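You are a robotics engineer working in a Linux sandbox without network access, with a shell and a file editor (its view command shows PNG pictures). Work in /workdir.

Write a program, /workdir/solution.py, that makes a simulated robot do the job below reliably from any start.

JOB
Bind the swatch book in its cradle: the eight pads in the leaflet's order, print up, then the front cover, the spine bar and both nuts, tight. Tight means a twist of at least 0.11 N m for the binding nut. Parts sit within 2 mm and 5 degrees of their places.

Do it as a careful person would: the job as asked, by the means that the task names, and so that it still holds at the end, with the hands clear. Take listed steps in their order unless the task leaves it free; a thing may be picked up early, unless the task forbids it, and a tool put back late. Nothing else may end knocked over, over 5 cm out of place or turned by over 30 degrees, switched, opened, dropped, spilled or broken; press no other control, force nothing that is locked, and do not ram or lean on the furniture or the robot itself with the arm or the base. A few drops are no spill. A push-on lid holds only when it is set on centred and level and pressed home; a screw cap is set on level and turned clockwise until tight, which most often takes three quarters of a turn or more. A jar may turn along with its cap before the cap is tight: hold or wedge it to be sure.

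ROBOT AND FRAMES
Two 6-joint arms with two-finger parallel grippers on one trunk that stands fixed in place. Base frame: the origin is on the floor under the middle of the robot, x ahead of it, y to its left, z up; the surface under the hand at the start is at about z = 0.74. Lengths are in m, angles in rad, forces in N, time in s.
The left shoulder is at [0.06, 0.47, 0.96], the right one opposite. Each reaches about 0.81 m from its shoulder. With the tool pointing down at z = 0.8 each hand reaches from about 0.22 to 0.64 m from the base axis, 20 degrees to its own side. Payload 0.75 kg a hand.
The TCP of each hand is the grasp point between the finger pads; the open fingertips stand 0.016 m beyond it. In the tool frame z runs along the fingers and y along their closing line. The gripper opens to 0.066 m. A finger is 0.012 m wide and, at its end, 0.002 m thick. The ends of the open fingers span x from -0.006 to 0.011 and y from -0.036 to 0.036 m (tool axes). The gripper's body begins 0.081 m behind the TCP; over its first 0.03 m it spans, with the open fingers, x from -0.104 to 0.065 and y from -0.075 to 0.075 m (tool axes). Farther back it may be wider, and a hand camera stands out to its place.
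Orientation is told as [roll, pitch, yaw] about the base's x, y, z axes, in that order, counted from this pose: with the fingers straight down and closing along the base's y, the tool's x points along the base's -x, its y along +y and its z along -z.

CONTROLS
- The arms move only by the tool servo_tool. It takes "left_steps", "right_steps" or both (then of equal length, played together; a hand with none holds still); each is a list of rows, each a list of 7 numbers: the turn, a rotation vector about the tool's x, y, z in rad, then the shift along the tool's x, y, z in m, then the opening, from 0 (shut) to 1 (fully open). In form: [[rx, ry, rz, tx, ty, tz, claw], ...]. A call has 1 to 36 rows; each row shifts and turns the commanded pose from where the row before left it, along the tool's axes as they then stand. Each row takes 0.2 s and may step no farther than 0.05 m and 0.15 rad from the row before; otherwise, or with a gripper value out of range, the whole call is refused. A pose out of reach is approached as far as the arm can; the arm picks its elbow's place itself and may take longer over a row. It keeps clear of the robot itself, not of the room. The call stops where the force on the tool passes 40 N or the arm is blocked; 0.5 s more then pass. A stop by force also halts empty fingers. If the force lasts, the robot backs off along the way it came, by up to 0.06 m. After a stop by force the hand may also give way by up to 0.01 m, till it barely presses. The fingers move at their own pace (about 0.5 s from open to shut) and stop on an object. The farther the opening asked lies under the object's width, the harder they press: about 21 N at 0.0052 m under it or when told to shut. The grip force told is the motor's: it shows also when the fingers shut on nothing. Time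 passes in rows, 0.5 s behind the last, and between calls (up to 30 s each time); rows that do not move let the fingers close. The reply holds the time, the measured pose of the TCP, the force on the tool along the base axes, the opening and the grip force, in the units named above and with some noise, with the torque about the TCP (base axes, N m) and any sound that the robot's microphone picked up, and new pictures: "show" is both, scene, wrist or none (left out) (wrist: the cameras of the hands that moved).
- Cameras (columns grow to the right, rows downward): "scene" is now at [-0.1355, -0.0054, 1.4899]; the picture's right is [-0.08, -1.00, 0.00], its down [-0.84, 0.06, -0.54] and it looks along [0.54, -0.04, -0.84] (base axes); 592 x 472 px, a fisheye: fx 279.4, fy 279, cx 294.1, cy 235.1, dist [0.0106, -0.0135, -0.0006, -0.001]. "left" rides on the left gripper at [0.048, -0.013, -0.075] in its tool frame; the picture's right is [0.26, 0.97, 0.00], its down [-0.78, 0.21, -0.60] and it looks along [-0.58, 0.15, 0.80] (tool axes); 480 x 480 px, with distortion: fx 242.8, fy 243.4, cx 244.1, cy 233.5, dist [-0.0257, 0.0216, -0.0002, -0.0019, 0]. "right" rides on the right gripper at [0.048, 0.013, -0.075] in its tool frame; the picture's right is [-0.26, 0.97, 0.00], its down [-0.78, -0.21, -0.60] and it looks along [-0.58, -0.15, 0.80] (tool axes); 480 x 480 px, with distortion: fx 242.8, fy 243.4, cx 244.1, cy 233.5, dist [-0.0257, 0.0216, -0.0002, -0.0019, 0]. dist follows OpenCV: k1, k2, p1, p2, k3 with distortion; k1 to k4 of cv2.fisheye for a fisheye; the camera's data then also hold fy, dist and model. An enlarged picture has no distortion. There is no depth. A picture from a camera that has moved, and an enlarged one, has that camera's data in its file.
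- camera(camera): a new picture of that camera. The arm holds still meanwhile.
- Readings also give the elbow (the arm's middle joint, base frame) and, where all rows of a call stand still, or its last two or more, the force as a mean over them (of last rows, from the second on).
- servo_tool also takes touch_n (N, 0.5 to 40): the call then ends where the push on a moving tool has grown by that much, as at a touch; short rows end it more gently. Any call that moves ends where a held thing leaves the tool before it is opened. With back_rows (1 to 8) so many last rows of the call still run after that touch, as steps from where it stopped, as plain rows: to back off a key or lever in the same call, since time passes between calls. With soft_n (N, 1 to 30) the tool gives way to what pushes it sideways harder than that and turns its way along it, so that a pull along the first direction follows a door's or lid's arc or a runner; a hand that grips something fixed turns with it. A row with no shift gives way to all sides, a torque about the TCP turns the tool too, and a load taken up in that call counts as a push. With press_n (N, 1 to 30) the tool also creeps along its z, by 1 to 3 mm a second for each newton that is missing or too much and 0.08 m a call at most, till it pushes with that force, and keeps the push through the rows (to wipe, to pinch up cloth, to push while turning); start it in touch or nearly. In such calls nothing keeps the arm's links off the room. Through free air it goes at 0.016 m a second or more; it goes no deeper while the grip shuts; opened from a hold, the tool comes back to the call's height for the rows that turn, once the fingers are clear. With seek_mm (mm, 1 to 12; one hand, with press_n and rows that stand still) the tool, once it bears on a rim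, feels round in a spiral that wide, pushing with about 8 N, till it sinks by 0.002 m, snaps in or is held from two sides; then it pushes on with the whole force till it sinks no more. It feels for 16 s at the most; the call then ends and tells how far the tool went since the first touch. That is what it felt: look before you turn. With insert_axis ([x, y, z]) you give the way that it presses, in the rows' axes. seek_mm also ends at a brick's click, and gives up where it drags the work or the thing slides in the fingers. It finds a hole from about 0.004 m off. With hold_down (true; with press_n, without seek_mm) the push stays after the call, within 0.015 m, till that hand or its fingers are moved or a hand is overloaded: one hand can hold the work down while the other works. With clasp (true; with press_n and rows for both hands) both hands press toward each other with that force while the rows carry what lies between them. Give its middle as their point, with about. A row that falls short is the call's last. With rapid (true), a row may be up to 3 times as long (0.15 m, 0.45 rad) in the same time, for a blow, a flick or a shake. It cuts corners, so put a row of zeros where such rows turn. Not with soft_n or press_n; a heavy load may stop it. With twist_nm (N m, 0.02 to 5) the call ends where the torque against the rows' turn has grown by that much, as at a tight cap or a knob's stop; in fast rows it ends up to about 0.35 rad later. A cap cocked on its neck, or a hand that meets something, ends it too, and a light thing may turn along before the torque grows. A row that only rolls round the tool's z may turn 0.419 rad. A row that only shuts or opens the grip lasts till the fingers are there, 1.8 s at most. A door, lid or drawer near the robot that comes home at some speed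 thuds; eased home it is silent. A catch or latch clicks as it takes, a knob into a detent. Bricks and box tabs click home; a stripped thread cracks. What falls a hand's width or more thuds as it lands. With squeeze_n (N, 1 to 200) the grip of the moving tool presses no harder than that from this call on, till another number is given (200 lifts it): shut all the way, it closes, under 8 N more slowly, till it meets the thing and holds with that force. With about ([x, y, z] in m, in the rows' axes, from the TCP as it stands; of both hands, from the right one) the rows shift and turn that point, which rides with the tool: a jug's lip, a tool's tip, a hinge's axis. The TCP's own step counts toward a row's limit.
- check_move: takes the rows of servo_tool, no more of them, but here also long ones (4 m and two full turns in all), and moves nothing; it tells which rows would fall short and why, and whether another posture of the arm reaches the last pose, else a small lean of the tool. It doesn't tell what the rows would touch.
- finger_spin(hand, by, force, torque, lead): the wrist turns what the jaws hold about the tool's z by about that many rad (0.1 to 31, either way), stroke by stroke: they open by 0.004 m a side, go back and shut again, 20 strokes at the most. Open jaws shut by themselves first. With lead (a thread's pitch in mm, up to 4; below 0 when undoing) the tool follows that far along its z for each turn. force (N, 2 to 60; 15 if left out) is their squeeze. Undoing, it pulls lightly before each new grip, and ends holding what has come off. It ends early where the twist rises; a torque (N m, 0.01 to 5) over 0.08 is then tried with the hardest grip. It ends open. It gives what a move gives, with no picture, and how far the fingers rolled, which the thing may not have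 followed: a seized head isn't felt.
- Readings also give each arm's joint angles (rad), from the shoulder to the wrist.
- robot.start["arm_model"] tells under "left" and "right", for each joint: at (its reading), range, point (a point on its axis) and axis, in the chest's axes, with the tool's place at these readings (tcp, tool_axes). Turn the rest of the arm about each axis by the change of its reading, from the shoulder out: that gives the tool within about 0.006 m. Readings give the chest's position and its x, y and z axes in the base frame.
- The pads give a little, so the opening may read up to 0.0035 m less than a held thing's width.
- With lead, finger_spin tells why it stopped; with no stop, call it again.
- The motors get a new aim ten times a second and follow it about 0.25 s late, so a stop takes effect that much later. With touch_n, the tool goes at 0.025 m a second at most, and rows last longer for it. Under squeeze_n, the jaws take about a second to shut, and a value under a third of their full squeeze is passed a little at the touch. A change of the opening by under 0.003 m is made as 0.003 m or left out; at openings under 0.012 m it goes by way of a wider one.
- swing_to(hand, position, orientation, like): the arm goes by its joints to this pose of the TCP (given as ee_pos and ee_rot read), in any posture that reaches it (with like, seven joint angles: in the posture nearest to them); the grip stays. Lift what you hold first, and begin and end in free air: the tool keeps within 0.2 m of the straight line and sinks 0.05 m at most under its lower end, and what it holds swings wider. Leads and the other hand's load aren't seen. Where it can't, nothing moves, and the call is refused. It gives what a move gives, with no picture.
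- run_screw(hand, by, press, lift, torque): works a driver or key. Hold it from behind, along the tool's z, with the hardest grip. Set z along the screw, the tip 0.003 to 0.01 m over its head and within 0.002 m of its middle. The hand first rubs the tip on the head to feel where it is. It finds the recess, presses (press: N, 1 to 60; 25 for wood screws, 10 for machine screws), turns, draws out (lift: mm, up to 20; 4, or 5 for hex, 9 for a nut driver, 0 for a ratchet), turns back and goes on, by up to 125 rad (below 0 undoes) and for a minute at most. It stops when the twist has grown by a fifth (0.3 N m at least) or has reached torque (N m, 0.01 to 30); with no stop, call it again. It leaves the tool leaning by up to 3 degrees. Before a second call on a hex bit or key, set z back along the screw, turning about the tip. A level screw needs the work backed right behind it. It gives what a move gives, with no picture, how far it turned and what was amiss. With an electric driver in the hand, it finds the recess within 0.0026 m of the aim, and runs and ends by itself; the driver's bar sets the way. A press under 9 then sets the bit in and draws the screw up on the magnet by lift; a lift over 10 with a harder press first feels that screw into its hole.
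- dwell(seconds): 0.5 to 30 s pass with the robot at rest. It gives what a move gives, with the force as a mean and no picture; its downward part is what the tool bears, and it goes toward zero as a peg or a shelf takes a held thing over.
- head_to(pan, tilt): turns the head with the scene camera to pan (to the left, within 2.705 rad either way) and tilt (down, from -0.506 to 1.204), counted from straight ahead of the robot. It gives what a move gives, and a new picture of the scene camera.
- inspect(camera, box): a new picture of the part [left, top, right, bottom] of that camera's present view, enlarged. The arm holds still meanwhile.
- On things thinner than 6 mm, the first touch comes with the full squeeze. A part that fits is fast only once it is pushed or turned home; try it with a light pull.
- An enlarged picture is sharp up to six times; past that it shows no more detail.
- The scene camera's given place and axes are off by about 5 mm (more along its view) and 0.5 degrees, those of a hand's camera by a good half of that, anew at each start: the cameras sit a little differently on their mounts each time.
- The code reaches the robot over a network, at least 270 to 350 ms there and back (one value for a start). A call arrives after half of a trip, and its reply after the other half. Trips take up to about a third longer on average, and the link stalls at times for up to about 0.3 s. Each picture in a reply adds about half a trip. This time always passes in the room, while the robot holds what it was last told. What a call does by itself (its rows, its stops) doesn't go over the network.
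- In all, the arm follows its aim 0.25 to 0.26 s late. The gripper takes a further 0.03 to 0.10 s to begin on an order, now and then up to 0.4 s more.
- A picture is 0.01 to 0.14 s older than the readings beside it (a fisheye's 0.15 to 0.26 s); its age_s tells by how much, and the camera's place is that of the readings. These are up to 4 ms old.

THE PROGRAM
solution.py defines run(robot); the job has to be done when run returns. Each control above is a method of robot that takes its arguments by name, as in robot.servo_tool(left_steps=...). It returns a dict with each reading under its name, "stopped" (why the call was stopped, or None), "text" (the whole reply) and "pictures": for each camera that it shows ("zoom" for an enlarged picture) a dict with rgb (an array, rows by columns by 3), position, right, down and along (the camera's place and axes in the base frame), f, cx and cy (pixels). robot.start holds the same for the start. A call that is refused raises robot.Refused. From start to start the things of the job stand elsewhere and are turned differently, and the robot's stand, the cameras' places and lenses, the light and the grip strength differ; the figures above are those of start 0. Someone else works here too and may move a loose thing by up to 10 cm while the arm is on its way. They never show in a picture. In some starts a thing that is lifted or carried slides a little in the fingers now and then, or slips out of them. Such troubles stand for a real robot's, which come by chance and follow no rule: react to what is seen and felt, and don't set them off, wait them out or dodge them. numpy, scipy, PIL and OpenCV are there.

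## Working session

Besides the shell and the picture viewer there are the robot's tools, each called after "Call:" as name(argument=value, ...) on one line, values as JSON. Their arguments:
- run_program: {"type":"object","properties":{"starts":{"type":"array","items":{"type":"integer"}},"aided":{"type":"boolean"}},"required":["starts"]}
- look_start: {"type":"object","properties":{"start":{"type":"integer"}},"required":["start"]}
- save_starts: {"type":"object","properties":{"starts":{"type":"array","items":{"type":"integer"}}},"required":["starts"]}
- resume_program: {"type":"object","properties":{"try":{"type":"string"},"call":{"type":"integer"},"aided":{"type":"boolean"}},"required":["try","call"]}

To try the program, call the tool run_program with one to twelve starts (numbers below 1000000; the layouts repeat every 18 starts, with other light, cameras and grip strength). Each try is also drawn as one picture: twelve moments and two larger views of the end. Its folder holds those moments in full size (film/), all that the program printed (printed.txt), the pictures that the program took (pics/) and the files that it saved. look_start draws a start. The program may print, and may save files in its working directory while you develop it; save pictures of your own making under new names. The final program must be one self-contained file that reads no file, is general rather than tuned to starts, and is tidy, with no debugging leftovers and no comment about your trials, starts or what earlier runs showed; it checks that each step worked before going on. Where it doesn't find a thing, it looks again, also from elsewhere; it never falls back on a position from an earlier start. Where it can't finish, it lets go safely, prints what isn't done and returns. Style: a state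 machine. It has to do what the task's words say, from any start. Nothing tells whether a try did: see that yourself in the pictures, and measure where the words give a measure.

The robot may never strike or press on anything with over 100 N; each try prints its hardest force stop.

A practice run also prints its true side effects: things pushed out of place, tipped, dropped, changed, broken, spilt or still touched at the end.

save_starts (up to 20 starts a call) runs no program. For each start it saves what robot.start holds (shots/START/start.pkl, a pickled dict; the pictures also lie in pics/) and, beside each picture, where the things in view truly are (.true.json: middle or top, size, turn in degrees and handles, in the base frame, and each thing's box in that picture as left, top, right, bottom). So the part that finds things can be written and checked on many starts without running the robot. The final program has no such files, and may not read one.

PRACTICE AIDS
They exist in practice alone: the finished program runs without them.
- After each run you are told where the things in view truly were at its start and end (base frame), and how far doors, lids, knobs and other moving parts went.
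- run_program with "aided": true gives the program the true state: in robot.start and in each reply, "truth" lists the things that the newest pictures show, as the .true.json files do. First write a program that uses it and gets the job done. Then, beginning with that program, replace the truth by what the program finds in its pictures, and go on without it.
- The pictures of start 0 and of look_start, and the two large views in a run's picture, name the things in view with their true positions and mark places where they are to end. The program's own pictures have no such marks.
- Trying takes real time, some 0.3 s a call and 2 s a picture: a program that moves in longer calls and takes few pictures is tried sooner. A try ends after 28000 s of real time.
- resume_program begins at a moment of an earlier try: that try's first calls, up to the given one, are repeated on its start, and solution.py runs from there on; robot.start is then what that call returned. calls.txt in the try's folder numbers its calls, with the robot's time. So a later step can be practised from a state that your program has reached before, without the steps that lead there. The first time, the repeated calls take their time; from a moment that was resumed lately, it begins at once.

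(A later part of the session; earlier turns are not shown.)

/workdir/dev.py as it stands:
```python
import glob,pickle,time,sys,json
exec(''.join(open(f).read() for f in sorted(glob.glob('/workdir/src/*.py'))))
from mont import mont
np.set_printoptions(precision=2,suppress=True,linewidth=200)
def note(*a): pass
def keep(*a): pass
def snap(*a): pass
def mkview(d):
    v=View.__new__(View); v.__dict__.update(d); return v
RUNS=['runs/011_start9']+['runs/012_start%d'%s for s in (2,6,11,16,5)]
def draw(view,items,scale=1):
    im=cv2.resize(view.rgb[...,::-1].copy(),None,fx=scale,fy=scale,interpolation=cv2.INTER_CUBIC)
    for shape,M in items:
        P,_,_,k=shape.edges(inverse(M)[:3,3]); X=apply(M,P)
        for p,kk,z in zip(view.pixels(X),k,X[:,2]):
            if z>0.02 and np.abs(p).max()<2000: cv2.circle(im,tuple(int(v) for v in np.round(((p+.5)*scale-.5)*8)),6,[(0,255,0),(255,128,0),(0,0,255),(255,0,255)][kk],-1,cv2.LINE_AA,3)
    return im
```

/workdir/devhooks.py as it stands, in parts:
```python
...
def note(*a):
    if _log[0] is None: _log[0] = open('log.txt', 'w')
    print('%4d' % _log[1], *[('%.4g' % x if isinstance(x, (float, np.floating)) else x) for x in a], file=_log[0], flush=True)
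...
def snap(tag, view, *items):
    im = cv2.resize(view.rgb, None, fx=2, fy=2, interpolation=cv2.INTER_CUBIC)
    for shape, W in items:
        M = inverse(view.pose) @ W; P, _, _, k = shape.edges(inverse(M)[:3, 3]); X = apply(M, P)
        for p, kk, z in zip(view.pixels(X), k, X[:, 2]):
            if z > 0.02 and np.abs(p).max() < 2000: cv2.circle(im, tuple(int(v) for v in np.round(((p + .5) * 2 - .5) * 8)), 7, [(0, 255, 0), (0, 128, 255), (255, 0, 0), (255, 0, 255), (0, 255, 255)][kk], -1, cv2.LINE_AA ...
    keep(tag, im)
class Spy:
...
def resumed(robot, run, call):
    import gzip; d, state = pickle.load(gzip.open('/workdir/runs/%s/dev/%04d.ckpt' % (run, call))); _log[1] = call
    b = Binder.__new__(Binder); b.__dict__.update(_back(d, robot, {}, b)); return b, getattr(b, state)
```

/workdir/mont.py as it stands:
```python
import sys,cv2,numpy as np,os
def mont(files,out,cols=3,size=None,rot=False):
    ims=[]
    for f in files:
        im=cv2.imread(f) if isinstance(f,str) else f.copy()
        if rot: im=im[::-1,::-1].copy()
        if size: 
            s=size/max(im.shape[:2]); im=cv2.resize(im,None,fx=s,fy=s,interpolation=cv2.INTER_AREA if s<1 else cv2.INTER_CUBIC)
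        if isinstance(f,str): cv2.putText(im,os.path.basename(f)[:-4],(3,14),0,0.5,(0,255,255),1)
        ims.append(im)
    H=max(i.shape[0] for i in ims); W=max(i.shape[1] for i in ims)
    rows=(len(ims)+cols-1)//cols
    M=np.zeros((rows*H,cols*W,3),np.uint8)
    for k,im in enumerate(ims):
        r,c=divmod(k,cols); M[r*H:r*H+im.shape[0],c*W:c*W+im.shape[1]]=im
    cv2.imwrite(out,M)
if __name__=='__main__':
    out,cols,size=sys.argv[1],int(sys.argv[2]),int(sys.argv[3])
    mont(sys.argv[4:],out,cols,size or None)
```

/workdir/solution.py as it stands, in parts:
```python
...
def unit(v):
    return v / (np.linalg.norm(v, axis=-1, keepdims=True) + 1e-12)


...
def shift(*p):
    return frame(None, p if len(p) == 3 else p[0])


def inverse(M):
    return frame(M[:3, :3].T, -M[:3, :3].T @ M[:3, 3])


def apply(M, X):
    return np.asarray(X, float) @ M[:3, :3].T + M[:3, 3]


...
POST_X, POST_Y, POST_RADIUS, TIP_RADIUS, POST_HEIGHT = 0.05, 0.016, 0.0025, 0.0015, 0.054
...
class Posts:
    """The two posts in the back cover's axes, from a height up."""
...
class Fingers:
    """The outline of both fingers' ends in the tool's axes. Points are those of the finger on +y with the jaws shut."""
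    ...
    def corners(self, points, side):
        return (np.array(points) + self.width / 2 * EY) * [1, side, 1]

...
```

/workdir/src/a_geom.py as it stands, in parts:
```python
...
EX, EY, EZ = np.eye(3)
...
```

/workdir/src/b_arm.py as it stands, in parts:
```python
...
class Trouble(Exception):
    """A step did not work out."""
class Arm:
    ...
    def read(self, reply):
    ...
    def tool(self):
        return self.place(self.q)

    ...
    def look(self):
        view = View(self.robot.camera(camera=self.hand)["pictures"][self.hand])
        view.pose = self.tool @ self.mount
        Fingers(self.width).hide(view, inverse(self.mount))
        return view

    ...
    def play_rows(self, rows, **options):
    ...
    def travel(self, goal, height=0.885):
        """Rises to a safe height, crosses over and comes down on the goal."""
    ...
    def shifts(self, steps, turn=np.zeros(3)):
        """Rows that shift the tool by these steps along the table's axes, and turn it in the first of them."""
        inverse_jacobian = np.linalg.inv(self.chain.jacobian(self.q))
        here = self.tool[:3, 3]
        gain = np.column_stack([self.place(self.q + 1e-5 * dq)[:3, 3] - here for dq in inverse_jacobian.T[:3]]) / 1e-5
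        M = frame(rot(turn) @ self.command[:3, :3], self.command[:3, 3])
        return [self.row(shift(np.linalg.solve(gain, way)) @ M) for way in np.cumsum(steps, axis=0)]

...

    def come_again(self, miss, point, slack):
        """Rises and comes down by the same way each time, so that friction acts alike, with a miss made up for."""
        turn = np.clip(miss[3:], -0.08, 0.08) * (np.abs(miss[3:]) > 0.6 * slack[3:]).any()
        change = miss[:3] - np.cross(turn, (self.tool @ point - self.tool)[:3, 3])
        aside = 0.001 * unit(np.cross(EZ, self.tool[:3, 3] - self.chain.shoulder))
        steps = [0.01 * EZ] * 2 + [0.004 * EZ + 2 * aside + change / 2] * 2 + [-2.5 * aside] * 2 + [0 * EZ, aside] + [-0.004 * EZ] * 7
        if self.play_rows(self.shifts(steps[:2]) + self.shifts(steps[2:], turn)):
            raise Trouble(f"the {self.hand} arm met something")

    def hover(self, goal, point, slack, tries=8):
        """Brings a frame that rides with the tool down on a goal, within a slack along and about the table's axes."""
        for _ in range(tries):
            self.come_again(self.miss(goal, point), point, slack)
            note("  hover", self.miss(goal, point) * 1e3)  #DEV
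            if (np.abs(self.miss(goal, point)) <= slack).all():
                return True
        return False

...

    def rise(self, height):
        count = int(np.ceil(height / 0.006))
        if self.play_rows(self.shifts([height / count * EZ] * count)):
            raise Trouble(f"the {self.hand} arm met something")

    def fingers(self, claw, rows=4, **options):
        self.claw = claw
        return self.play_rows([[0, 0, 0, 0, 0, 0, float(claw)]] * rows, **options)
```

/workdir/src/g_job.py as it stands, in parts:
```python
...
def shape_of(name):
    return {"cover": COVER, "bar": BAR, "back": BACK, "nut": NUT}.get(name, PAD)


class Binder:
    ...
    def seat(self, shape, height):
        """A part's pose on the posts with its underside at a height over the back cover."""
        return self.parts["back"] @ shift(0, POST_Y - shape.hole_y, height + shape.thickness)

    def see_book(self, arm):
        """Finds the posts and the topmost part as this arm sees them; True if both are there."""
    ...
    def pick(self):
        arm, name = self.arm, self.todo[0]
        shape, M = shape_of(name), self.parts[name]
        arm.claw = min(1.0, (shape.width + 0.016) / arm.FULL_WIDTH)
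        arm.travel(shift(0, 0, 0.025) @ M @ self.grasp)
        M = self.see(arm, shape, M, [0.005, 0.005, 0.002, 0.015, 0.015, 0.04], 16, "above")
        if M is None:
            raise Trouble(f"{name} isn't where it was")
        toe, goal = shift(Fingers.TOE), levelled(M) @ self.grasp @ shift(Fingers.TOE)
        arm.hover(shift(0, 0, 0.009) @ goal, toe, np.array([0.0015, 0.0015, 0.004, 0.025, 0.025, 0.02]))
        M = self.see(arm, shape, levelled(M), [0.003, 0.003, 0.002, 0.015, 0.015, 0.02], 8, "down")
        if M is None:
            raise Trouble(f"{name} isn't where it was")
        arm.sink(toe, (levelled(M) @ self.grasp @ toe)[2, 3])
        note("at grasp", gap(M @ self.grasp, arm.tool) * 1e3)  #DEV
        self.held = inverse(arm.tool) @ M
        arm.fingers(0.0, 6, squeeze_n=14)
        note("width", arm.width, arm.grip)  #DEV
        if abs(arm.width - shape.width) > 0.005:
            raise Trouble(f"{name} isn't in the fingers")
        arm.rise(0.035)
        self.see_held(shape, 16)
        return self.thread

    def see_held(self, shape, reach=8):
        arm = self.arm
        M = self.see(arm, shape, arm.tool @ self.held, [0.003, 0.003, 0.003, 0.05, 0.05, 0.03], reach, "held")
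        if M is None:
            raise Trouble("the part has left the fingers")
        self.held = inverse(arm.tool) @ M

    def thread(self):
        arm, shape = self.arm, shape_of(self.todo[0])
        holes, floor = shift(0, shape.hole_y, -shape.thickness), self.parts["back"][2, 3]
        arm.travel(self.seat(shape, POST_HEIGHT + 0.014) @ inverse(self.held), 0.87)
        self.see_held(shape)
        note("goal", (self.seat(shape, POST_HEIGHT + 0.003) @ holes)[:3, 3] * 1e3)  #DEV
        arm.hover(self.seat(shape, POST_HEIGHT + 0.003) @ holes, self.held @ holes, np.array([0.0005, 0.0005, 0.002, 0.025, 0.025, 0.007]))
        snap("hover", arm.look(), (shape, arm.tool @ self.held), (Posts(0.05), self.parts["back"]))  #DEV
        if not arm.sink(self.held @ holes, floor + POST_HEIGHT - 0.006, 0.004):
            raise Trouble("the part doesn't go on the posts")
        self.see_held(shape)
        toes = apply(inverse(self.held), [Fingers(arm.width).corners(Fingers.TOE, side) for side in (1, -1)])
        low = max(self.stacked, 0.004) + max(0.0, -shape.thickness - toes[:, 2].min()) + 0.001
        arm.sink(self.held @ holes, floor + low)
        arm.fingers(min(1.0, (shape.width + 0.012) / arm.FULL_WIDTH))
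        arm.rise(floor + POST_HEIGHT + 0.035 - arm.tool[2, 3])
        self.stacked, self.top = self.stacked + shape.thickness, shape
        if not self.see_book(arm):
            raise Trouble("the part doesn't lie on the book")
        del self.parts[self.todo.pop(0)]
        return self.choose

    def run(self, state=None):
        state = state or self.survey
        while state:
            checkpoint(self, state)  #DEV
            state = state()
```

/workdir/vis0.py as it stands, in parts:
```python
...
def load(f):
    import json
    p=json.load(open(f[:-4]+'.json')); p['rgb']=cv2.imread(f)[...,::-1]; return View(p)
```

```bash
cd /workdir && cat > an16.py <<'EOF'
from dev import *
rec,rad,tan=pickle.load(open(sys.argv[1]+'/rec.pkl','rb'))
B=np.array([rad,tan,EZ])
P0=rec[0][5][:3,3]
last=None
for name,k,off,q,aim,M,C,F in rec:
    if name!=last: print(name); last=name
    print('%2d'%k,'off',B[:2]@off*1e3,'res',B@(M[:3,3]-P0-off)*1e3,'q-aim',(q-aim)*1e3)
EOF
python3 an16.py runs/023_start9
```

```text
plain
 0 off [0. 0.] res [0. 0. 0.] q-aim [  0.98   3.31 -21.12  -4.12  16.28   2.62]
 1 off [0. 0.] res [-0.92  0.02  0.12] q-aim [  1.05  -0.54 -14.61  -4.14  14.35   2.41]
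 2 off [0. 0.] res [0.19 0.17 0.95] q-aim [  0.97   3.17 -23.89  -4.2   19.32   4.5 ]
 3 off [0. 0.] res [-1.48  0.12 -2.84] q-aim [  1.     2.8  -11.43  -2.19  11.19  -0.48]
 4 off [0. 0.] res [-0.37 -0.03  1.19] q-aim [  0.95  -0.99 -16.51  -3.69  14.52   1.75]
 5 off [0. 0.] res [-0.95 -0.26  0.07] q-aim [  0.32  -1.15 -12.46  -2.02  12.47  -0.45]
 6 off [0. 0.] res [-1.07 -0.32  0.14] q-aim [  0.13  -1.44 -12.22  -1.98  12.95  -0.51]
 7 off [0. 0.] res [-0.26 -0.16  0.92] q-aim [  0.61   0.4  -18.31  -3.44  15.76   2.53]
 8 off [0.95 0.96] res [-0.8  -1.6   0.29] q-aim [ -1.83  -0.18 -15.13  -2.27  14.62   0.85]
 9 off [ 0.6  -1.33] res [-0.76 -0.07  0.4 ] q-aim [  0.84  -0.28 -15.62  -3.39  14.67   1.97]
10 off [ 0.53 -0.87] res [-0.77 -0.58  0.21] q-aim [ -0.11  -0.25 -14.37  -1.71  13.59   1.1 ]
11 off [-0.52  1.52] res [ 0.05 -3.19 -0.21] q-aim [ -3.96   4.97 -23.98  -4.24  19.61   5.89]
12 off [0.22 0.98] res [-1.06 -2.29 -1.64] q-aim [ -2.25   1.52 -12.67  -2.9   11.57   1.04]
13 off [-0.85 -0.71] res [-0.33 -0.08 -0.42] q-aim [  0.94   2.54 -17.85  -2.78  14.04   1.23]
14 off [-1.14  0.08] res [-0.32 -0.95 -0.45] q-aim [ -0.18   2.68 -18.55  -3.95  14.85   2.86]
15 off [-0.51  0.42] res [-1.15 -1.23 -0.39] q-aim [ -0.96  -0.01 -13.89  -2.87  14.7    2.65]
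16 off [ 1.47 -0.45] res [-0.5  -0.62  0.26] q-aim [  0.19   1.38 -18.34  -3.85  15.97   3.38]
17 off [-1.18 -0.29] res [-0.56 -0.36  0.96] q-aim [  0.53  -0.37 -17.05  -3.81  15.72   1.76]
18 off [-0.75 -0.88] res [-0.83  0.09 -0.57] q-aim [  1.24   1.39 -15.25  -2.69  13.5    1.22]
19 off [ 0.84 -0.32] res [-1.17 -0.78  0.28] q-aim [ -0.52  -1.19 -12.54  -1.26  13.48  -0.31]
20 off [-0.95  1.  ] res [-0.96 -1.88  0.78] q-aim [ -1.86  -1.33 -14.52  -3.27  15.1    1.1 ]
21 off [-0.67  1.21] res [-0.9  -2.13  1.19] q-aim [ -2.27  -2.24 -13.9   -2.82  14.83   1.99]
22 off [-0.29 -0.72] res [-0.53 -0.11  0.62] q-aim [  1.12   0.78 -18.18  -4.63  16.15   3.51]
23 off [0.04 0.  ] res [-0.9  -0.84  1.08] q-aim [ -0.64  -1.33 -14.89  -2.2   15.57   1.2 ]
loop
 0 off [0. 0.] res [-0.76  0.47  0.68] q-aim [  1.6   -0.85 -14.43  -2.22  13.89   1.16]
 1 off [0. 0.] res [-0.16 -0.42  0.56] q-aim [  0.45   1.89 -19.52  -3.6   15.92   2.45]
 2 off [0. 0.] res [ 0.72 -0.68  0.97] q-aim [  0.59   4.03 -25.08  -5.44  17.43   6.5 ]
 3 off [0. 0.] res [-0.65 -0.16 -0.57] q-aim [  0.77   2.58 -17.62  -3.49  15.46   2.56]
 4 off [0. 0.] res [ 0.14 -0.36 -0.33] q-aim [  0.69   4.48 -21.58  -3.75  15.56   2.57]
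 5 off [0. 0.] res [-0.41 -0.51  0.69] q-aim [  0.31   0.63 -17.62  -3.59  15.44   2.52]
 6 off [0. 0.] res [-0.63 -0.31  0.41] q-aim [  0.22   1.74 -19.18  -3.63  18.08   2.68]
 7 off [0. 0.] res [-0.8  -0.24  0.16] q-aim [  0.75  -1.04 -12.21  -1.68  11.4    1.15]
 8 off [-0.12  1.42] res [-0.85  0.5   1.48] q-aim [  1.83  -2.74 -13.78  -3.19  14.35   2.82]
 9 off [-0.   -1.26] res [-0.16 -1.37  0.06] q-aim [ -0.98   3.11 -20.31  -3.77  16.22   1.61]
10 off [-1.53 -0.29] res [0.51 0.46 1.28] q-aim [  2.05   3.11 -24.27  -4.7   18.27   6.2 ]
11 off [1.56 0.09] res [-1.03  0.57  0.5 ] q-aim [  1.88  -1.28 -13.78  -3.22  14.36   1.72]
12 off [-1.5  -0.62] res [-0.12  1.3   0.63] q-aim [  3.15   1.59 -19.09  -3.4   15.26   2.7 ]
13 off [1.17 0.29] res [-0.16  0.43 -0.05] q-aim [  1.85   2.91 -19.7   -3.7   15.35   4.73]
14 off [-0.34  0.89] res [-0.4   0.4   0.62] q-aim [  1.59   0.   -15.5   -2.04  12.96   1.97]
15 off [ 0.3  -1.72] res [-0.2  -0.56  0.36] q-aim [  0.37   1.49 -18.06  -3.65  14.05   3.22]
16 off [ 0.71 -0.98] res [-0.26 -0.78  0.69] q-aim [ -0.03   1.81 -20.2   -4.79  16.92   4.02]
17 off [-0.69  1.35] res [-0.44  0.94  0.48] q-aim [  2.28   1.18 -17.5   -2.5   14.75   1.63]
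18 off [1.51 0.18] res [-0.5   0.67  0.87] q-aim [  1.99   0.18 -16.88  -2.95  14.64   2.15]
19 off [-0.01  1.11] res [-0.31 -0.18  1.4 ] q-aim [  0.44   0.51 -19.44  -3.31  17.29   2.88]
20 off [-0.17 -1.64] res [ 0.25 -0.2  -0.09] q-aim [  1.05   4.54 -22.44  -4.28  15.69   4.25]
21 off [-0.99  0.41] res [-0.69  0.36  0.57] q-aim [  1.55   0.14 -16.1   -3.22  14.73   1.57]
22 off [-0.24 -1.1 ] res [-0.01 -0.52  0.69] q-aim [  0.41   2.91 -21.82  -4.38  16.96   3.87]
23 off [-1.57  0.49] res [ 0.09 -0.25  1.08] q-aim [  0.68   3.3  -24.22  -4.91  19.8    5.32]
edge
 0 off [0. 0.] res [-0.24  0.48  0.13] q-aim [  2.07   1.73 -17.1   -2.22  12.45   1.95]
 1 off [0. 0.] res [-0.21  0.27  1.11] q-aim [  1.71   1.   -19.42  -3.92  15.61   2.99]
 2 off [0. 0.] res [-0.8   1.19  0.5 ] q-aim [  3.     0.77 -17.67  -4.13  16.27   4.86]
 3 off [0. 0.] res [-0.87  1.53  1.01] q-aim [  3.49  -1.81 -13.42  -2.27  12.62   1.58]
 4 off [0. 0.] res [-0.91  0.22  0.1 ] q-aim [  1.26   0.59 -15.35  -2.45  14.15  -0.15]
 5 off [0. 0.] res [-0.94  1.48  1.78] q-aim [  3.25  -2.15 -15.88  -3.88  16.19   1.91]
 6 off [0. 0.] res [-1.25  1.38  0.39] q-aim [  3.08  -0.21 -15.63  -4.04  16.33   2.84]
 7 off [0. 0.] res [-1.12  1.13  0.61] q-aim [  2.41   0.59 -17.78  -3.86  18.24   2.  ]
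 8 off [-0.59  1.1 ] res [-0.92  1.46  0.74] q-aim [  3.25   0.28 -17.67  -4.63  16.94   3.05]
 9 off [ 0.81 -0.12] res [-1.85  1.26  0.58] q-aim [ 2.4  -4.24 -7.32 -0.55 11.29 -2.49]
10 off [ 1.08 -0.46] res [-1.13  2.05 -0.46] q-aim [  4.14   1.56 -16.35  -4.05  15.58   4.36]
11 off [-0.26  0.42] res [-0.78  1.25  1.44] q-aim [  2.92  -1.32 -16.42  -3.78  15.8    3.13]
12 off [ 0.56 -1.58] res [-0.43  1.2  -0.33] q-aim [  2.93   3.   -18.76  -3.22  14.49   0.96]
13 off [-1.43  0.34] res [-0.91  1.    0.16] q-aim [  2.99  -1.22 -12.11  -2.75  10.34  -0.06]
14 off [-0.32 -1.22] res [-0.87  1.12  0.49] q-aim [  2.96  -0.66 -14.17  -2.81  12.5    2.67]
15 off [0.16 0.52] res [-1.67  1.11 -2.4 ] q-aim [  2.22   5.47 -17.93  -3.67  18.     3.61]
16 off [0.88 0.57] res [-2.42  0.23 -2.89] q-aim [ 0.61  2.3  -9.55 -0.88 12.7  -1.5 ]
17 off [-0.4   0.16] res [-0.88  1.76  0.35] q-aim [  3.62   0.89 -16.52  -3.02  14.51   2.72]
18 off [-1.46  0.15] res [-1.27  1.26  1.05] q-aim [  2.89  -2.68 -11.94  -3.08  12.56  -0.04]
19 off [-0.79 -0.03] res [-1.92  1.24 -0.56] q-aim [  2.49  -0.05 -12.77  -3.48  15.34   2.09]
20 off [ 1.6  -0.36] res [-1.17  0.72  0.49] q-aim [  1.3    0.47 -15.82  -1.78  15.67  -1.29]
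21 off [ 0.77 -0.32] res [-1.18  1.24  2.18] q-aim [  2.48  -3.4  -14.07  -2.78  15.5    3.06]
22 off [ 0.42 -0.39] res [-1.13  1.73  0.77] q-aim [  3.29   0.02 -16.31  -3.37  16.06   2.15]
23 off [-0.61 -0.61] res [-0.51  0.69  1.3 ] q-aim [  1.87   0.56 -18.5   -3.07  15.71   2.37]
slant
 0 off [0. 0.] res [-2.45  1.7  -0.39] q-aim [  2.81  -0.4  -13.37  -4.22  18.79   2.93]
 1 off [0. 0.] res [-1.89  0.86 -1.64] q-aim [  1.68   2.33 -13.53  -2.33  14.89  -0.1 ]
 2 off [0. 0.] res [-1.59  2.28 -0.94] q-aim [  4.5    1.34 -14.17  -4.13  14.15   3.1 ]
 3 off [0. 0.] res [-1.61  2.04 -0.  ] q-aim [  3.97  -0.4  -13.69  -3.84  14.82   2.82]
 4 off [0. 0.] res [-1.89  1.95 -0.37] q-aim [  3.54   0.32 -14.23  -4.02  16.54   1.91]
 5 off [0. 0.] res [-1.86  2.11 -0.12] q-aim [  3.86  -0.28 -13.82  -3.9   16.26   3.22]
 6 off [0. 0.] res [-1.44  1.89 -0.51] q-aim [  3.77   1.1  -14.82  -3.75  14.57   2.08]
 7 off [0. 0.] res [-1.82  1.92 -1.36] q-aim [  3.58   2.45 -15.2   -3.94  16.25   2.94]
 8 off [0.6  0.61] res [-2.88  1.66 -2.96] q-aim [  2.84   3.17 -12.71  -4.43  17.8    2.73]
 9 off [ 0.64 -0.49] res [-1.4   1.31  0.57] q-aim [  2.57  -0.68 -14.59  -3.13  15.44   1.83]
10 off [ 0.82 -1.17] res [-2.16  1.2  -1.38] q-aim [  2.26   1.08 -12.39  -2.98  15.36   1.17]
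11 off [-0.01 -1.53] res [-1.96  1.53  0.8 ] q-aim [  2.94  -3.16 -10.65  -2.6   14.58   1.96]
12 off [-0.91  0.4 ] res [-1.51  2.1   1.18] q-aim [ 4.26 -4.11 -9.51 -2.43 11.18 -0.09]
13 off [ 0.52 -0.94] res [-4.18  1.84 -4.33] q-aim [ 3.03  2.19 -7.88 -5.42 18.61  4.88]
14 off [0.67 0.17] res [-0.57  1.88  0.52] q-aim [  3.9    0.95 -17.04  -2.77  13.73   1.12]
15 off [-0.63  0.16] res [-0.82  1.81  0.6 ] q-aim [  3.88   1.2  -19.01  -4.94  17.31   4.59]
16 off [0.34 1.68] res [-0.85  1.76 -0.23] q-aim [  3.64   2.09 -17.66  -3.25  15.25   1.84]
17 off [-0.02  0.6 ] res [-0.81  1.19 -0.34] q-aim [  2.65   1.76 -16.36  -2.25  14.03   1.11]
18 off [-0.25  0.25] res [-0.83  1.62 -0.06] q-aim [  3.37   1.28 -16.63  -2.66  14.51   2.42]
19 off [0.95 1.05] res [-1.84  2.27 -0.79] q-aim [  4.45   0.15 -13.64  -4.57  15.29   3.42]
20 off [ 0.43 -0.63] res [-1.23  1.91 -0.13] q-aim [  3.71  -0.1  -14.06  -2.4   13.54   1.98]
21 off [-0.1  -1.89] res [-1.91  1.59  0.77] q-aim [ 3.14 -4.72 -8.   -2.04 11.65 -0.7 ]
22 off [ 0.61 -1.54] res [-3.16  2.09 -3.14] q-aim [ 3.58  1.23 -8.98 -3.77 15.27  3.02]
23 off [0.86 0.46] res [-1.51  2.78 -0.26] q-aim [  5.16  -0.53 -12.92  -3.04  12.96   2.51]
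slow
 0 off [0. 0.] res [-1.41  2.11 -1.07] q-aim [  3.65   2.32 -15.67  -2.27  15.07   2.19]
 1 off [0. 0.] res [-1.3   1.06 -1.12] q-aim [  2.44   2.7  -16.82  -4.07  15.52   3.51]
 2 off [0. 0.] res [-0.92  1.24  1.02] q-aim [  2.53  -0.82 -15.84  -2.48  14.79   2.31]
 3 off [0. 0.] res [-1.58  1.66  0.68] q-aim [  3.11  -2.52 -11.8   -2.41  13.48   0.54]
 4 off [0. 0.] res [-0.59  1.8   0.41] q-aim [  3.59   1.03 -17.19  -2.44  13.68   2.13]
 5 off [0. 0.] res [-0.72  1.6   0.32] q-aim [  3.11   1.32 -17.64  -2.5   14.88   2.36]
 6 off [0. 0.] res [-0.59  0.89  0.52] q-aim [  2.39   1.43 -19.09  -4.41  15.68   3.52]
 7 off [0. 0.] res [-1.02  2.    0.44] q-aim [  3.74   0.94 -18.11  -4.04  16.85   3.35]
 8 off [0.23 0.85] res [-0.88  1.82 -0.23] q-aim [  3.42   1.78 -16.74  -2.2   13.88   1.43]
 9 off [-0.38 -0.17] res [-0.93  1.61  0.34] q-aim [  3.31   0.47 -16.61  -3.53  14.82   3.39]
10 off [-1.38  0.15] res [-0.71  1.35  0.11] q-aim [  2.93   1.93 -18.57  -3.75  15.38   2.11]
11 off [0.35 0.87] res [-0.97  0.96  0.32] q-aim [  2.59  -0.43 -14.39  -3.28  12.34   2.99]
12 off [ 1.27 -0.23] res [-1.14  1.41 -0.19] q-aim [  2.69   1.75 -16.8   -2.51  15.17   2.01]
13 off [0.11 1.05] res [-2.17  1.53 -1.54] q-aim [  2.73   2.17 -14.61  -3.93  16.84   1.6 ]
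14 off [0.01 1.88] res [-1.41  1.75 -0.09] q-aim [  3.34  -0.28 -13.13  -1.88  12.8    0.71]
15 off [ 0.66 -0.5 ] res [-1.17  1.63  0.35] q-aim [  2.94   0.03 -14.96  -1.62  14.15   1.09]
16 off [-1.66  0.27] res [-1.6   1.42 -0.73] q-aim [  2.75   1.24 -15.09  -3.73  15.69   2.56]
17 off [-0.54 -0.89] res [-0.37  0.36  0.07] q-aim [  1.56   2.46 -18.86  -3.48  13.94   2.9 ]
18 off [-0.74  0.73] res [-1.8   1.72 -1.56] q-aim [  2.96   3.06 -15.99  -3.38  16.71   3.35]
19 off [ 0.02 -0.94] res [-1.79  1.33 -1.97] q-aim [  2.51   4.25 -17.51  -4.63  17.5    3.78]
20 off [-1.66  0.21] res [-0.6   0.68 -0.4 ] q-aim [  1.8    4.25 -21.79  -4.92  17.88   4.47]
21 off [-0.02 -0.18] res [-1.23  0.56 -0.07] q-aim [  1.33   0.97 -16.12  -2.84  15.37   2.48]
22 off [ 1.6  -0.28] res [-1.48  0.51  0.35] q-aim [  1.29  -1.47 -12.44  -2.09  12.68  -0.67]
23 off [1.65 0.26] res [-1.46  1.41 -0.03] q-aim [  2.51  -0.11 -13.77  -1.91  13.41  -1.31]
fast
 0 off [0. 0.] res [-1.42  0.09  0.1 ] q-aim [  0.45  -0.11 -14.56  -2.51  14.76  -1.51]
 1 off [0. 0.] res [-0.46  1.53  0.34] q-aim [  2.92   4.01 -23.64  -4.57  19.37   5.23]
 2 off [0. 0.] res [-0.64  0.37  1.26] q-aim [  1.22   0.81 -20.28  -4.49  17.65   2.63]
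 3 off [0. 0.] res [-1.18  1.6   1.5 ] q-aim [  3.17  -1.91 -16.04  -4.32  16.16   3.61]
 4 off [0. 0.] res [-1.29  1.37  1.01] q-aim [  2.64  -1.76 -14.32  -2.81  14.68   2.41]
 5 off [0. 0.] res [-1.11  1.75  0.69] q-aim [  3.41  -1.18 -14.1   -2.39  13.06   2.42]
 6 off [0. 0.] res [-1.72  1.94 -0.55] q-aim [  3.4    0.13 -13.28  -2.46  14.29   2.12]
 7 off [0. 0.] res [-0.9   1.36 -0.81] q-aim [  2.73   4.24 -20.61  -4.34  17.32   3.56]
 8 off [-1.12  0.47] res [-1.39  0.8   0.73] q-aim [  1.75  -1.41 -14.13  -3.18  14.61   0.82]
 9 off [-0.27 -0.73] res [-1.63  1.55 -1.11] q-aim [  2.9    1.26 -13.52  -2.82  13.21   0.33]
10 off [-1.29 -0.45] res [-0.96  0.13  0.23] q-aim [  0.52   2.75 -21.02  -4.62  19.16   2.79]
11 off [ 0.55 -0.07] res [-1.24  1.41 -0.25] q-aim [  2.77   0.84 -15.47  -3.64  13.93   1.08]
12 off [0.22 0.55] res [-0.86  0.98  1.46] q-aim [  1.71   0.13 -19.37  -3.81  18.18   1.73]
13 off [-1.23 -0.82] res [-0.91  1.64  1.38] q-aim [  3.2   -0.71 -17.76  -4.66  16.43   3.25]
14 off [-0.8   0.39] res [-1.44  1.59  1.34] q-aim [  3.09  -1.99 -15.73  -5.36  17.08   4.62]
15 off [ 0.47 -1.19] res [-1.96  2.73  1.82] q-aim [ 4.97 -6.24 -8.54 -3.68 12.38  2.73]
16 off [-0.18 -1.63] res [-1.47  3.17  0.41] q-aim [  5.64  -1.98 -11.91  -3.1   12.34   2.98]
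17 off [ 1.53 -0.39] res [-1.65  2.51 -0.13] q-aim [  4.57  -0.57 -13.33  -3.91  14.12   3.49]
18 off [-1.04  0.5 ] res [-1.27  2.36  0.9 ] q-aim [  4.62  -2.25 -12.82  -3.56  12.54   2.67]
19 off [ 0.66 -0.94] res [-1.75  1.64  1.22] q-aim [  2.79  -3.24 -11.74  -2.03  14.2   -0.09]
20 off [ 1.19 -0.6 ] res [-1.13  1.62  2.4 ] q-aim [  3.28  -2.97 -16.41  -4.73  16.51   3.1 ]
21 off [-0.92  0.72] res [-1.15 -0.29  1.59] q-aim [ -0.31  -0.6  -18.25  -3.65  18.58   0.15]
22 off [ 0.53 -0.01] res [-2.38  2.97 -1.13] q-aim [  5.11   0.94 -14.3   -5.45  17.56   5.81]
23 off [1.26 0.  ] res [-1.88  1.47  0.68] q-aim [ 2.85 -3.94 -8.58 -2.08 11.   -1.15]
```

```bash
cd /workdir && python3 - <<'EOF'
import re
p='src/b_arm.py'; s=open(p).read()
a=s.index('    def hover('); b=s.index('    def rise(')
s=s[:a]+'''    def hover(self, goal, point, slack, tries=14):
        """Brings a frame that rides with the tool down on a goal, within a slack: sideways, in height, tilt and turn.

        Each arrival scatters, so later misses are made up for only in part."""
        for k in range(tries):
            miss = self.miss(goal, point)
            turn = np.clip(miss[3:], -0.08, 0.08) * (np.abs(miss[3:]) > 0.7 * np.array(slack)[[2, 2, 3]]).any()
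            sure = np.clip(miss[:3], -0.0015, 0.0015) * (1 - max(0.3, 1 / max(k, 1)))
            self.come_again(miss[:3] - sure - np.cross(turn, (self.tool @ point - self.tool)[:3, 3]), turn)
            miss = self.miss(goal, point)
            note("  hover", miss * 1e3)  #DEV
            if (np.abs([np.hypot(*miss[:2]), miss[2], np.hypot(*miss[3:5]), miss[5]]) <= np.multiply(slack, 1 + 0.05 * k)).all():
                return True
        return False

    def sink(self, point, height, step=0.008, over=None):
        """Lowers a frame that rides with the tool to a height, keeping it over a spot; False if something holds it up."""
        lead, now = 0.0, (self.tool @ point)[:3, 3]
        while now[2] > height + 0.0007:
            down = np.clip(0.7 * (now[2] - height), 0.0012, step)
            back = np.zeros(3)
            if over is not None:
                outward = unit((now - self.chain.shoulder) * [1, 1, 0])
                back = 0.4 * np.clip(outward @ (over - now), -0.002, 0.002) * outward
            count = int(np.ceil(down / 0.006))
            stopped = self.play_rows(self.shifts([(back - down * EZ) / count] * count))
            before, now = now, (self.tool @ point)[:3, 3]
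            lead = max(0.0, lead + down - (before - now)[2])
            note("  sink", now * 1e3, lead * 1e3)  #DEV
            if stopped or lead > 0.005:
                return False
        return True

'''+s[b:]
a=s.index('    def come_again('); b=s.index('    def hover(')
s=s[:a]+'''    def come_again(self, change, turn):
        """Rises and comes down by the same way each time, so that friction acts alike, with a shift and a turn."""
        aside = 0.001 * unit(np.cross(EZ, self.tool[:3, 3] - self.chain.shoulder))
        steps = [0.01 * EZ] * 2 + [0.004 * EZ + 2 * aside + change / 2] * 2 + [-2.5 * aside] * 2 + [0 * EZ, aside] + [-0.004 * EZ] * 7
        if self.play_rows(self.shifts(steps[:2]) + self.shifts(steps[2:], turn)):
            raise Trouble(f"the {self.hand} arm met something")

'''+s[b:]
open(p,'w').write(s)
p='src/g_job.py'; s=open(p).read()
s=s.replace("np.array([0.0015, 0.0015, 0.004, 0.025, 0.025, 0.02]))","(0.002, 0.004, 0.025, 0.02))")
a=s.index('    def thread('); b=s.index('    def run(')
s=s[:a]+'''    def thread(self):
        arm, shape = self.arm, shape_of(self.todo[0])
        holes, floor = shift(0, shape.hole_y, -shape.thickness), self.parts["back"][2, 3]
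        arm.travel(self.seat(shape, POST_HEIGHT + 0.014) @ inverse(self.held), 0.87)
        for _ in range(5):
            self.see_held(shape)
            goal = self.seat(shape, POST_HEIGHT + 0.003) @ holes
            note("goal", goal[:3, 3] * 1e3)  #DEV
            arm.hover(goal, self.held @ holes, (0.0006, 0.002, 0.02, 0.007))
            snap("hover", arm.look(), (shape, arm.tool @ self.held), (Posts(0.05), self.parts["back"]))  #DEV
            if arm.sink(self.held @ holes, floor + POST_HEIGHT - 0.004, 0.005):
                self.see_held(shape)
                if apply(arm.tool @ self.held, shape.holes)[:, 2].max() - shape.thickness < floor + POST_HEIGHT - 0.0015:
                    break
            arm.rise(0.03)
        else:
            raise Trouble("the part doesn't go on the posts")
        toes = apply(inverse(self.held), [Fingers(arm.width).corners(Fingers.TOE, side) for side in (1, -1)])
        low = max(self.stacked, 0.004) + max(0.0, -shape.thickness - toes[:, 2].min()) + 0.001
        arm.sink(self.held @ holes, floor + low, over=goal[:3, 3])
        snap("low", arm.look(), (shape, arm.tool @ self.held), (Posts(low + 0.005), self.parts["back"]))  #DEV
        arm.fingers(min(1.0, (shape.width + 0.012) / arm.FULL_WIDTH))
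        arm.rise(floor + POST_HEIGHT + 0.035 - arm.tool[2, 3])
        self.stacked, self.top = self.stacked + shape.thickness, shape
        if not self.see_book(arm):
            raise Trouble("the part doesn't lie on the book")
        del self.parts[self.todo.pop(0)]
        return self.choose

'''+s[b:]
open(p,'w').write(s)
EOF
cat > m1.py <<'EOF'

def run(robot):
    robot=Spy(robot)
    b,state=resumed(robot,*RESUME)
    try: b.run(state)
    except Trouble as e: note('TROUBLE',e); print('TROUBLE',e)
EOF
cat > res.sh <<'EOF'
# usage: sh res.sh run call
(cat src/*.py devhooks.py; echo "RESUME=('$1',$2)"; cat ${3:-m1.py}) > solution.py
EOF
sh res.sh 022_start9 62
```

```text
(no output)
```

Call:
resume_program(try="022_start9", call=62)

```text
start 9: the program ran to its end; ended at 800 s after 295 calls; force stops 0; side effects: none; picture: runs/024_start9/film.png
truly, at the start (base frame, m): purple swatch pad middle [0.49, -0.215, 0.76], turned -98.0 degrees; blue swatch pad middle [0.416, 0.187, 0.76], turned -89.0 degrees; green swatch pad middle [0.584, 0.191, 0.76], turned -89.0 degrees; yellow swatch pad middle [0.324, -0.19, 0.76], turned -98.0 degrees; orange swatch pad middle [0.332, 0.185, 0.76], turned -89.0 degrees; red swatch pad middle [0.573, -0.227, 0.76], turned -98.0 degrees; pink swatch pad middle [0.5, 0.189, 0.76], turned -89.0 degrees; white swatch pad middle [0.407, -0.203, 0.76], turned -98.0 degrees; front cover middle [0.314, 0.007, 0.759], turned -105.0 degrees; spine bar middle [0.397, -0.015, 0.759], turned -105.0 degrees; binding nut middle [0.387, -0.334, 0.746], turned 117.0 degrees; binding nut middle [0.503, -0.373, 0.746], turned 95.0 degrees; cover rest middle [0.353, -0.003, 0.749], turned -105.0 degrees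; pad rest middle [0.458, 0.188, 0.749], turned -89.0 degrees; back cover middle [0.518, -0.01, 0.791], turned -90.0 degrees; pad rest middle [0.449, -0.209, 0.749], turned -98.0 degrees
truly, at the end (base frame, m): green swatch pad middle [0.517, -0.011, 0.777], turned -90.0 degrees; yellow swatch pad middle [0.518, -0.011, 0.782], turned -90.0 degrees; red swatch pad middle [0.518, -0.011, 0.792], turned -90.0 degrees; pink swatch pad middle [0.517, -0.01, 0.797], turned -90.0 degrees; white swatch pad middle [0.517, -0.01, 0.802], turned -90.0 degrees; front cover middle [0.517, -0.011, 0.806], turned -89.0 degrees; spine bar middle [0.533, -0.01, 0.809], turned -90.0 degrees; binding nut middle [0.387, -0.334, 0.746], turned 117.0 degrees; binding nut middle [0.503, -0.373, 0.746], turned 95.0 degrees; back cover middle [0.518, -0.01, 0.79], turned -90.0 degrees; pad rest middle [0.458, 0.188, 0.749], turned -89.0 degrees; cover rest middle [0.353, -0.003, 0.749], turned -105.0 degrees; leaflet middle [0.747, 0.016, 0.873], turned -90.0 degrees; pad rest middle [0.449, -0.208, 0.749], turned -98.0 degrees
```

```bash
cd /workdir && grep -v "sink" runs/024_start9/log.txt | cut -c1-150 | head -230
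```

```text
  62 == thread ['purple'] 
  64 held [ 0.11 -0.01  0.05  4.12  1.33 -0.12] 1 1
  64 goal [529.76 -11.66 822.15]
  65   hover [-1.68  0.95  1.42  0.14 13.45  0.16]
  66   hover [ 1.07 -1.37  0.83  2.06 10.26 -2.35]
  67   hover [ 0.57 -0.63 -0.64  0.24 12.41 -1.95]
  68   hover [-0.46  0.14 -0.48  1.42 11.44 -1.16]
  73 held [-0.08 -0.06 -0.06  2.07 -6.44  2.6 ] 1 1
  83 book right [ 0.49  0.27 -0.5  -0.19  2.58  0.54 -0.63 -0.41 -0.74] 0.9737 0.8696 0.9375
  83 == choose ['blue'] t=0
  83 grasp left 0.5674 (0.04, 35, 0)
  83 grasp right 8.471 (0.066, 39, 3)
  86 book left [-0.34 -0.29  1.33  1.35  2.17  0.86 -1.   -0.4   2.16] 0.972 0.913 1
  86 == pick ['blue'] t=0
  88 above [ 0.69 -0.61  0.56  1.19  0.84  0.41] 1 1
  89   hover [-1.27  1.02 -1.75 15.04 15.54  5.61]
  90 down [ 0.18  0.38 -0.15 -0.28  1.5   0.19] 1 1
  93 at grasp [-0.17  1.08  1.17  5.9  17.33 12.91]
  94 width 0.0515 13.4
  96 held [ 0.93 -0.4   1.1  -0.47 -8.89 14.13] 0.9524 1
  96 == thread ['blue'] t=0
  98 held [ 0.02 -0.01 -0.09 -0.31  0.45 -0.53] 0.9048 1
  98 goal [529.68 -12.04 822.99]
  99   hover [-0.2   0.09  2.16 -2.76  4.48  0.29]
 100   hover [ 0.45  0.09 -1.39 -1.12  6.13  1.7 ]
 104 held [ -0.06  -0.03   0.98  -5.24 -24.38  -1.06] 0.9048 1
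 114 book left [-0.22  0.08 -0.61 -0.52  1.42 -1.6  -0.36 -0.68  1.64] 1 1 1
 114 == choose ['green'] t=0
 114 grasp left 0.5462 (0.04, 35, 0)
 114 grasp right inf None
 114 == pick ['green'] t=0
 116 above [ 0.7  -0.56  0.06  9.95  2.78  0.43] 1 1
 117   hover [ 2.12  0.46  1.83  3.81 -0.45 -0.45]
 118   hover [ 0.51 -0.03  1.1   2.23 -2.46  1.48]
 119 down [0.01 0.26 0.17 1.86 3.27 3.82] 1 1
 121 at grasp [ 0.07  0.7   0.24 -6.31  8.11  0.04]
 122 width 0.0512 12.8
 124 held [-0.37 -0.39  0.31 -7.63  2.31  8.36] 0.9385 1
 124 == thread ['green'] t=0
 126 held [ 0.05 -0.    0.24  6.35 -2.29  1.25] 0.9219 0.9286
 126 goal [529.78 -11.93 822.38]
 127   hover [-1.84 -0.04 -0.44  4.91 10.89  2.96]
 128   hover [ 0.17 -0.11 -0.53  6.36 11.23  2.46]
 132 held [-0.01  0.01  0.04 -4.15 -2.1  -0.35] 0.875 0.8571
 142 book left [-0.08 -0.31 -1.45 -0.08 -1.21  2.04 -0.02 -0.78 -2.65] 0.9899 1 1
 142 == choose ['yellow'] t=0
 142 grasp left 2.049 (0.05, 35, 0)
 142 grasp right 0.2755 (0.03, 35, 0)
 145 book right [ 0.37  0.7   2.58  1.24 -2.01 -1.64  0.41 -0.65 -4.65] 0.9737 0.9722 1
 145 == pick ['yellow'] t=0
 147 above [ 0.7  -0.08 -0.23  2.65 -6.06 -1.61] 1 1
 148   hover [ -2.28  -0.19  -0.44 -11.11  16.58   2.4 ]
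 149   hover [ 0.57  0.48  0.24 -9.4  16.67  1.74]
 150 down [-0.22  0.38  0.59  5.6  -5.26 -1.36] 1 1
 152 at grasp [-1.47 -1.49 -0.9  -7.86 13.42 -4.68]
 153 width 0.0512 12.5
 155 held [-0.25 -1.22  0.11  6.02  3.99 -6.84] 1 0.9444
 155 == thread ['yellow'] t=0
 157 held [-0.   -0.02  0.01  0.28  0.71 -0.2 ] 0.9861 0.9444
 157 goal [530.11 -12.03 823.53]
 158   hover [-0.54 -1.63 -3.18 -0.13  0.99 -1.4 ]
 159   hover [ 0.18  0.56  0.82  1.15  1.21 -0.77]
 163 held [-0.02  0.01 -0.   -0.76 -1.53  0.48] 1 1
 171 book right [ 0.7  -0.53 -1.08  0.3  -3.83 -1.1   0.46 -0.32 -2.74] 0.9825 1 1
 171 == choose ['orange'] t=0
 171 grasp left 0.5625 (0.04, 35, 0)
 171 grasp right 1.455 (0.05, 35, 0)
 174 book left [-0.27  0.07 -0.57  0.1  -0.02  2.05  0.34 -0.32 -1.86] 1 1 1
 174 == pick ['orange'] t=0
 176 above [ 0.41 -0.28 -0.23 -1.38  0.32  2.87] 1 1
 177   hover [-2.45  2.35 -1.93 18.21 17.91 12.75]
 178   hover [ 0.05  0.34  0.02 -2.98  2.27  3.15]
 179 down [ 0.31  0.28  0.01  1.03  0.9  -3.71] 1 1
 181 at grasp [-0.01  1.55 -0.47  0.64 -1.03 -0.79]
 182 width 0.0515 12
 184 held [ 0.54 -1.36  0.95 -7.53 -6.19  3.67] 0.9677 1
 184 == thread ['orange'] t=0
 186 held [ 0.07  0.    0.1   1.74  1.   -0.77] 0.9032 0.9286
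 186 goal [529.63 -12.24 821.88]
 187   hover [ 0.91  1.64 -0.3   4.13  9.79  5.13]
 188   hover [-1.41 -0.74  0.98 -5.7  -1.73 -7.51]
 189   hover [ 1.32 -1.23  2.85 -1.18 -4.09  1.46]
 190   hover [-0.65 -0.15 -1.83  2.2   1.23  0.96]
 195 held [ -0.05   0.01   0.84  -2.23 -19.43   0.15] 0.9032 0.9286
 205 book left [-0.03  0.56  0.57 -1.28  1.82 -2.79  0.4   0.05  4.1 ] 1 0 1
 205 == choose ['red'] t=0
 205 grasp left inf None
 205 grasp right 0.2736 (0.03, 35, 0)
 208 book right [ 0.37 -0.21  1.    0.17 -3.41  0.54  0.28 -0.11 -0.2 ] 0.9825 0.9583 1
 208 == pick ['red'] t=0
 210 above [ 0.35 -0.64  0.   -0.82 -7.04 -3.38] 1 1
 211   hover [-1.9  -2.91 -3.39 -8.98  4.93 -3.77]
 212   hover [ 1.05  0.03  1.04 -7.88  2.91 -5.  ]
 213 down [-0.7   0.67  0.45  4.13 -5.54  1.19] 1 1
 215 at grasp [-1.71 -2.52 -0.36  6.68 11.76  2.16]
 216 width 0.0512 11.9
 218 held [ -0.2   -2.23   0.23  -3.88  -0.08 -11.43] 0.8889 0.9412
 218 == thread ['red'] t=0
 220 held [ 0.06  0.03 -0.01 -3.8  -0.11  0.12] 1 1
 220 goal [530.03 -12.53 823.43]
 221   hover [-1.28  0.26  1.18 -1.31 -5.07  2.92]
 222   hover [-0.64  0.57  0.54 -1.04 -3.52  4.89]
 223   hover [-0.72  0.06 -0.92 -1.12 -2.89  5.85]
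 224   hover [ 1.06 -0.72  1.41 -1.97 -3.97 -3.47]
 225   hover [-0.19 -0.38  0.87 -1.01 -3.92 -2.08]
 229 held [ 0.02 -0.02  0.25  1.86  7.58  0.12] 1 1
 237 book right [-0.06 -0.01 -1.33  0.93 -2.35  1.11  0.09  0.08  2.5 ] 1 0.7647 1
 237 == choose ['pink'] t=0
 237 grasp left 0.5724 (0.04, 35, 0)
 237 grasp right inf None
 240 book left [ 0.01  0.25  0.13  1.32  0.15  1.35 -0.16  0.    3.46] 1 0.7143 1
 240 == pick ['pink'] t=0
 242 above [ 0.68 -0.84  0.07  1.    0.09 -2.06] 1 1
 243   hover [ 1.33  2.11  2.32 11.27 11.24  5.99]
 244   hover [ 1.31 -0.9   0.06  9.68  6.01  4.37]
 245 down [0.06 0.49 0.08 0.33 0.1  2.06] 1 1
 248 at grasp [-1.47  2.54 -0.22 -2.4  10.16  5.28]
 249 width 0.0515 11.5
 251 held [ 0.6  -1.63  1.08 -7.48 -4.54 20.72] 0.9516 1
 251 == thread ['pink'] t=0
 253 held [-0.02 -0.02 -0.01  1.39  0.39 -0.46] 0.9365 0.8571
 253 goal [530.14 -12.32 822.27]
 254   hover [-1.85  1.31 -0.5   4.93  6.05 -4.39]
 255   hover [-1.23 -0.5  -0.91  6.75  6.31 -5.08]
 256   hover [-0.35 -0.87  0.23 -4.3  -3.26 -2.5 ]
 257   hover [ 0.01 -0.82  0.34 -4.54 -2.81 -0.49]
 258   hover [ 0.05 -0.62  2.04 -6.95 -7.13 -2.37]
 262 held [ -0.05  -0.11   1.     1.54 -22.48  -2.57] 0.918 1
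 269 book left [ 0.07  0.1  -0.53 -0.13  0.31  2.29 -0.04 -0.04  1.46] 1 0 1
 269 == choose ['white'] t=0
 269 grasp left 14.68 (0.066, 39, 9)
 269 grasp right 0.3075 (0.03, 35, 0)
 272 book right [ 0.15  0.03  0.22  1.42 -1.79 -4.22  0.23  0.09  2.28] 0.991 1 1
 272 == pick ['white'] t=0
 274 above [ 0.43  0.15 -0.55  1.04 -7.05 -1.35] 1 1
 275   hover [-2.48 -0.09 -0.31 -9.25  8.57 -2.55]
 276   hover [-1.67 -0.35 -1.18 -8.84 13.64  0.22]
 277 down [-0.02  0.26 -0.02  3.62 -5.8  -0.6 ] 1 1
 279 at grasp [ 0.06  0.47 -0.33 -5.98 15.03 -3.1 ]
 280 width 0.0512 12.4
 282 held [-0.92  0.45  1.31  6.53  7.73  1.83] 1 1
 282 == thread ['white'] t=0
 284 held [ 0.05  0.01 -0.02 -0.46  1.88  0.09] 1 1
 284 goal [530.21 -12.49 821.97]
 285   hover [-0.99  0.58 -0.3  -1.61  3.86 -1.36]
 286   hover [ 0.93 -1.53  0.56 -1.28  4.09 -4.86]
 287   hover [ 1.97 -0.74  1.88  1.08 -0.35 -5.81]
 288   hover [ 0.07 -1.   -0.33  0.11  1.56 -0.95]
 289   hover [-1.13  0.66 -0.3   0.37  1.55  1.52]
 290   hover [ 0.37 -0.32  0.34  1.12  0.66  0.81]
 295 held [-0.01  0.01  0.32  1.36  8.42 -0.4 ] 1 1
 304 book right [-0.16 -0.07 -0.04  0.4  -1.84 -1.64 -0.4   0.17 -5.38] 0.9886 1 1
 304 == choose ['cover'] t=0
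 304 grasp left 0.6082 (0.04, 35, 0)
 304 grasp right 4.111 (0.05, 24, 0)
 307 book left [-0.18  0.23 -0.05  0.72  1.95 -1.74 -0.34  0.28 -2.5 ] 1 0 1
 307 == pick ['cover'] t=0
 309 above [ 0.04 -0.08  0.78  1.31  6.96 -1.6 ] 1 0.9286
 310   hover [ 0.57  1.36 -1.37  5.13  9.16 -0.57]
 311 down [ 0.14  0.08 -0.21 -2.55  4.77  0.84] 1 0.9286
 313 at grasp [0.38 1.76 0.75 5.76 7.31 7.15]
 314 width 0.0512 11
 316 held [  0.38  -1.33   0.56  -9.19 -10.09   7.51] 0.9848 0.7857
 316 == thread ['cover'] t=0
 318 held [ -0.3    0.04  -0.17 -10.42  -9.45   1.89] 0.9545 0.8571
 318 goal [530.31 -12.22 821.9 ]
 319   hover [-1.75 -1.02  1.86  3.46 -2.42 -3.65]
 320   hover [ 1.39  1.31 -0.99  3.65 -0.81  0.2 ]
 321   hover [-0.24 -0.31 -0.54  3.05 -0.99 -1.57]
 325 held [ 0.23 -0.12  0.57 17.33 -0.99 -1.87] 0.9545 1
 333 book left [ 0.03 -0.23 -0.87  0.4   0.18  3.59  0.34  0.5  -5.67] 1 0 1
 333 == choose ['bar'] t=0
 333 grasp left 1.88 (0.052, 35, 3)
 333 grasp right 3.551 (0.052, 30, 0)
 333 == pick ['bar'] t=0
 335 above [ 0.01 -0.55  0.41  0.13 -6.33 -1.22] 1 0.8214
 336   hover [-1.57  0.83 -1.09 11.52 10.36  6.72]
 337 down [ 0.04  0.64 -0.28  0.76  0.24  0.62] 1 0.5
 340 at grasp [ 0.03  0.07  0.4   4.12 10.22 13.43]
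 341 width 0.0158 12.4
 343 held [  0.2   -0.8    0.5    1.35   2.13 -13.78] 1 0.5
 343 == thread ['bar'] t=0
 345 held [-0.18  0.12  0.48  0.66 -1.14  1.39] 1 0.5714
 345 goal [530.06 -12.2  821.03]
 346   hover [-1.2  -2.31 -0.8  -0.14 -4.03 -3.91]
 347   hover [ 0.43  0.33  0.63 -0.   -3.53 -3.98]
 352 held [ 0.07 -0.04  0.37  2.37  1.55 -0.59] 1 0.5714
 357 book left [ 0.02 -0.3  -0.6  -0.14 -0.33  1.9  -0.23 -0.13  1.97] 1 0 1
 357 == choose [] t=0
```

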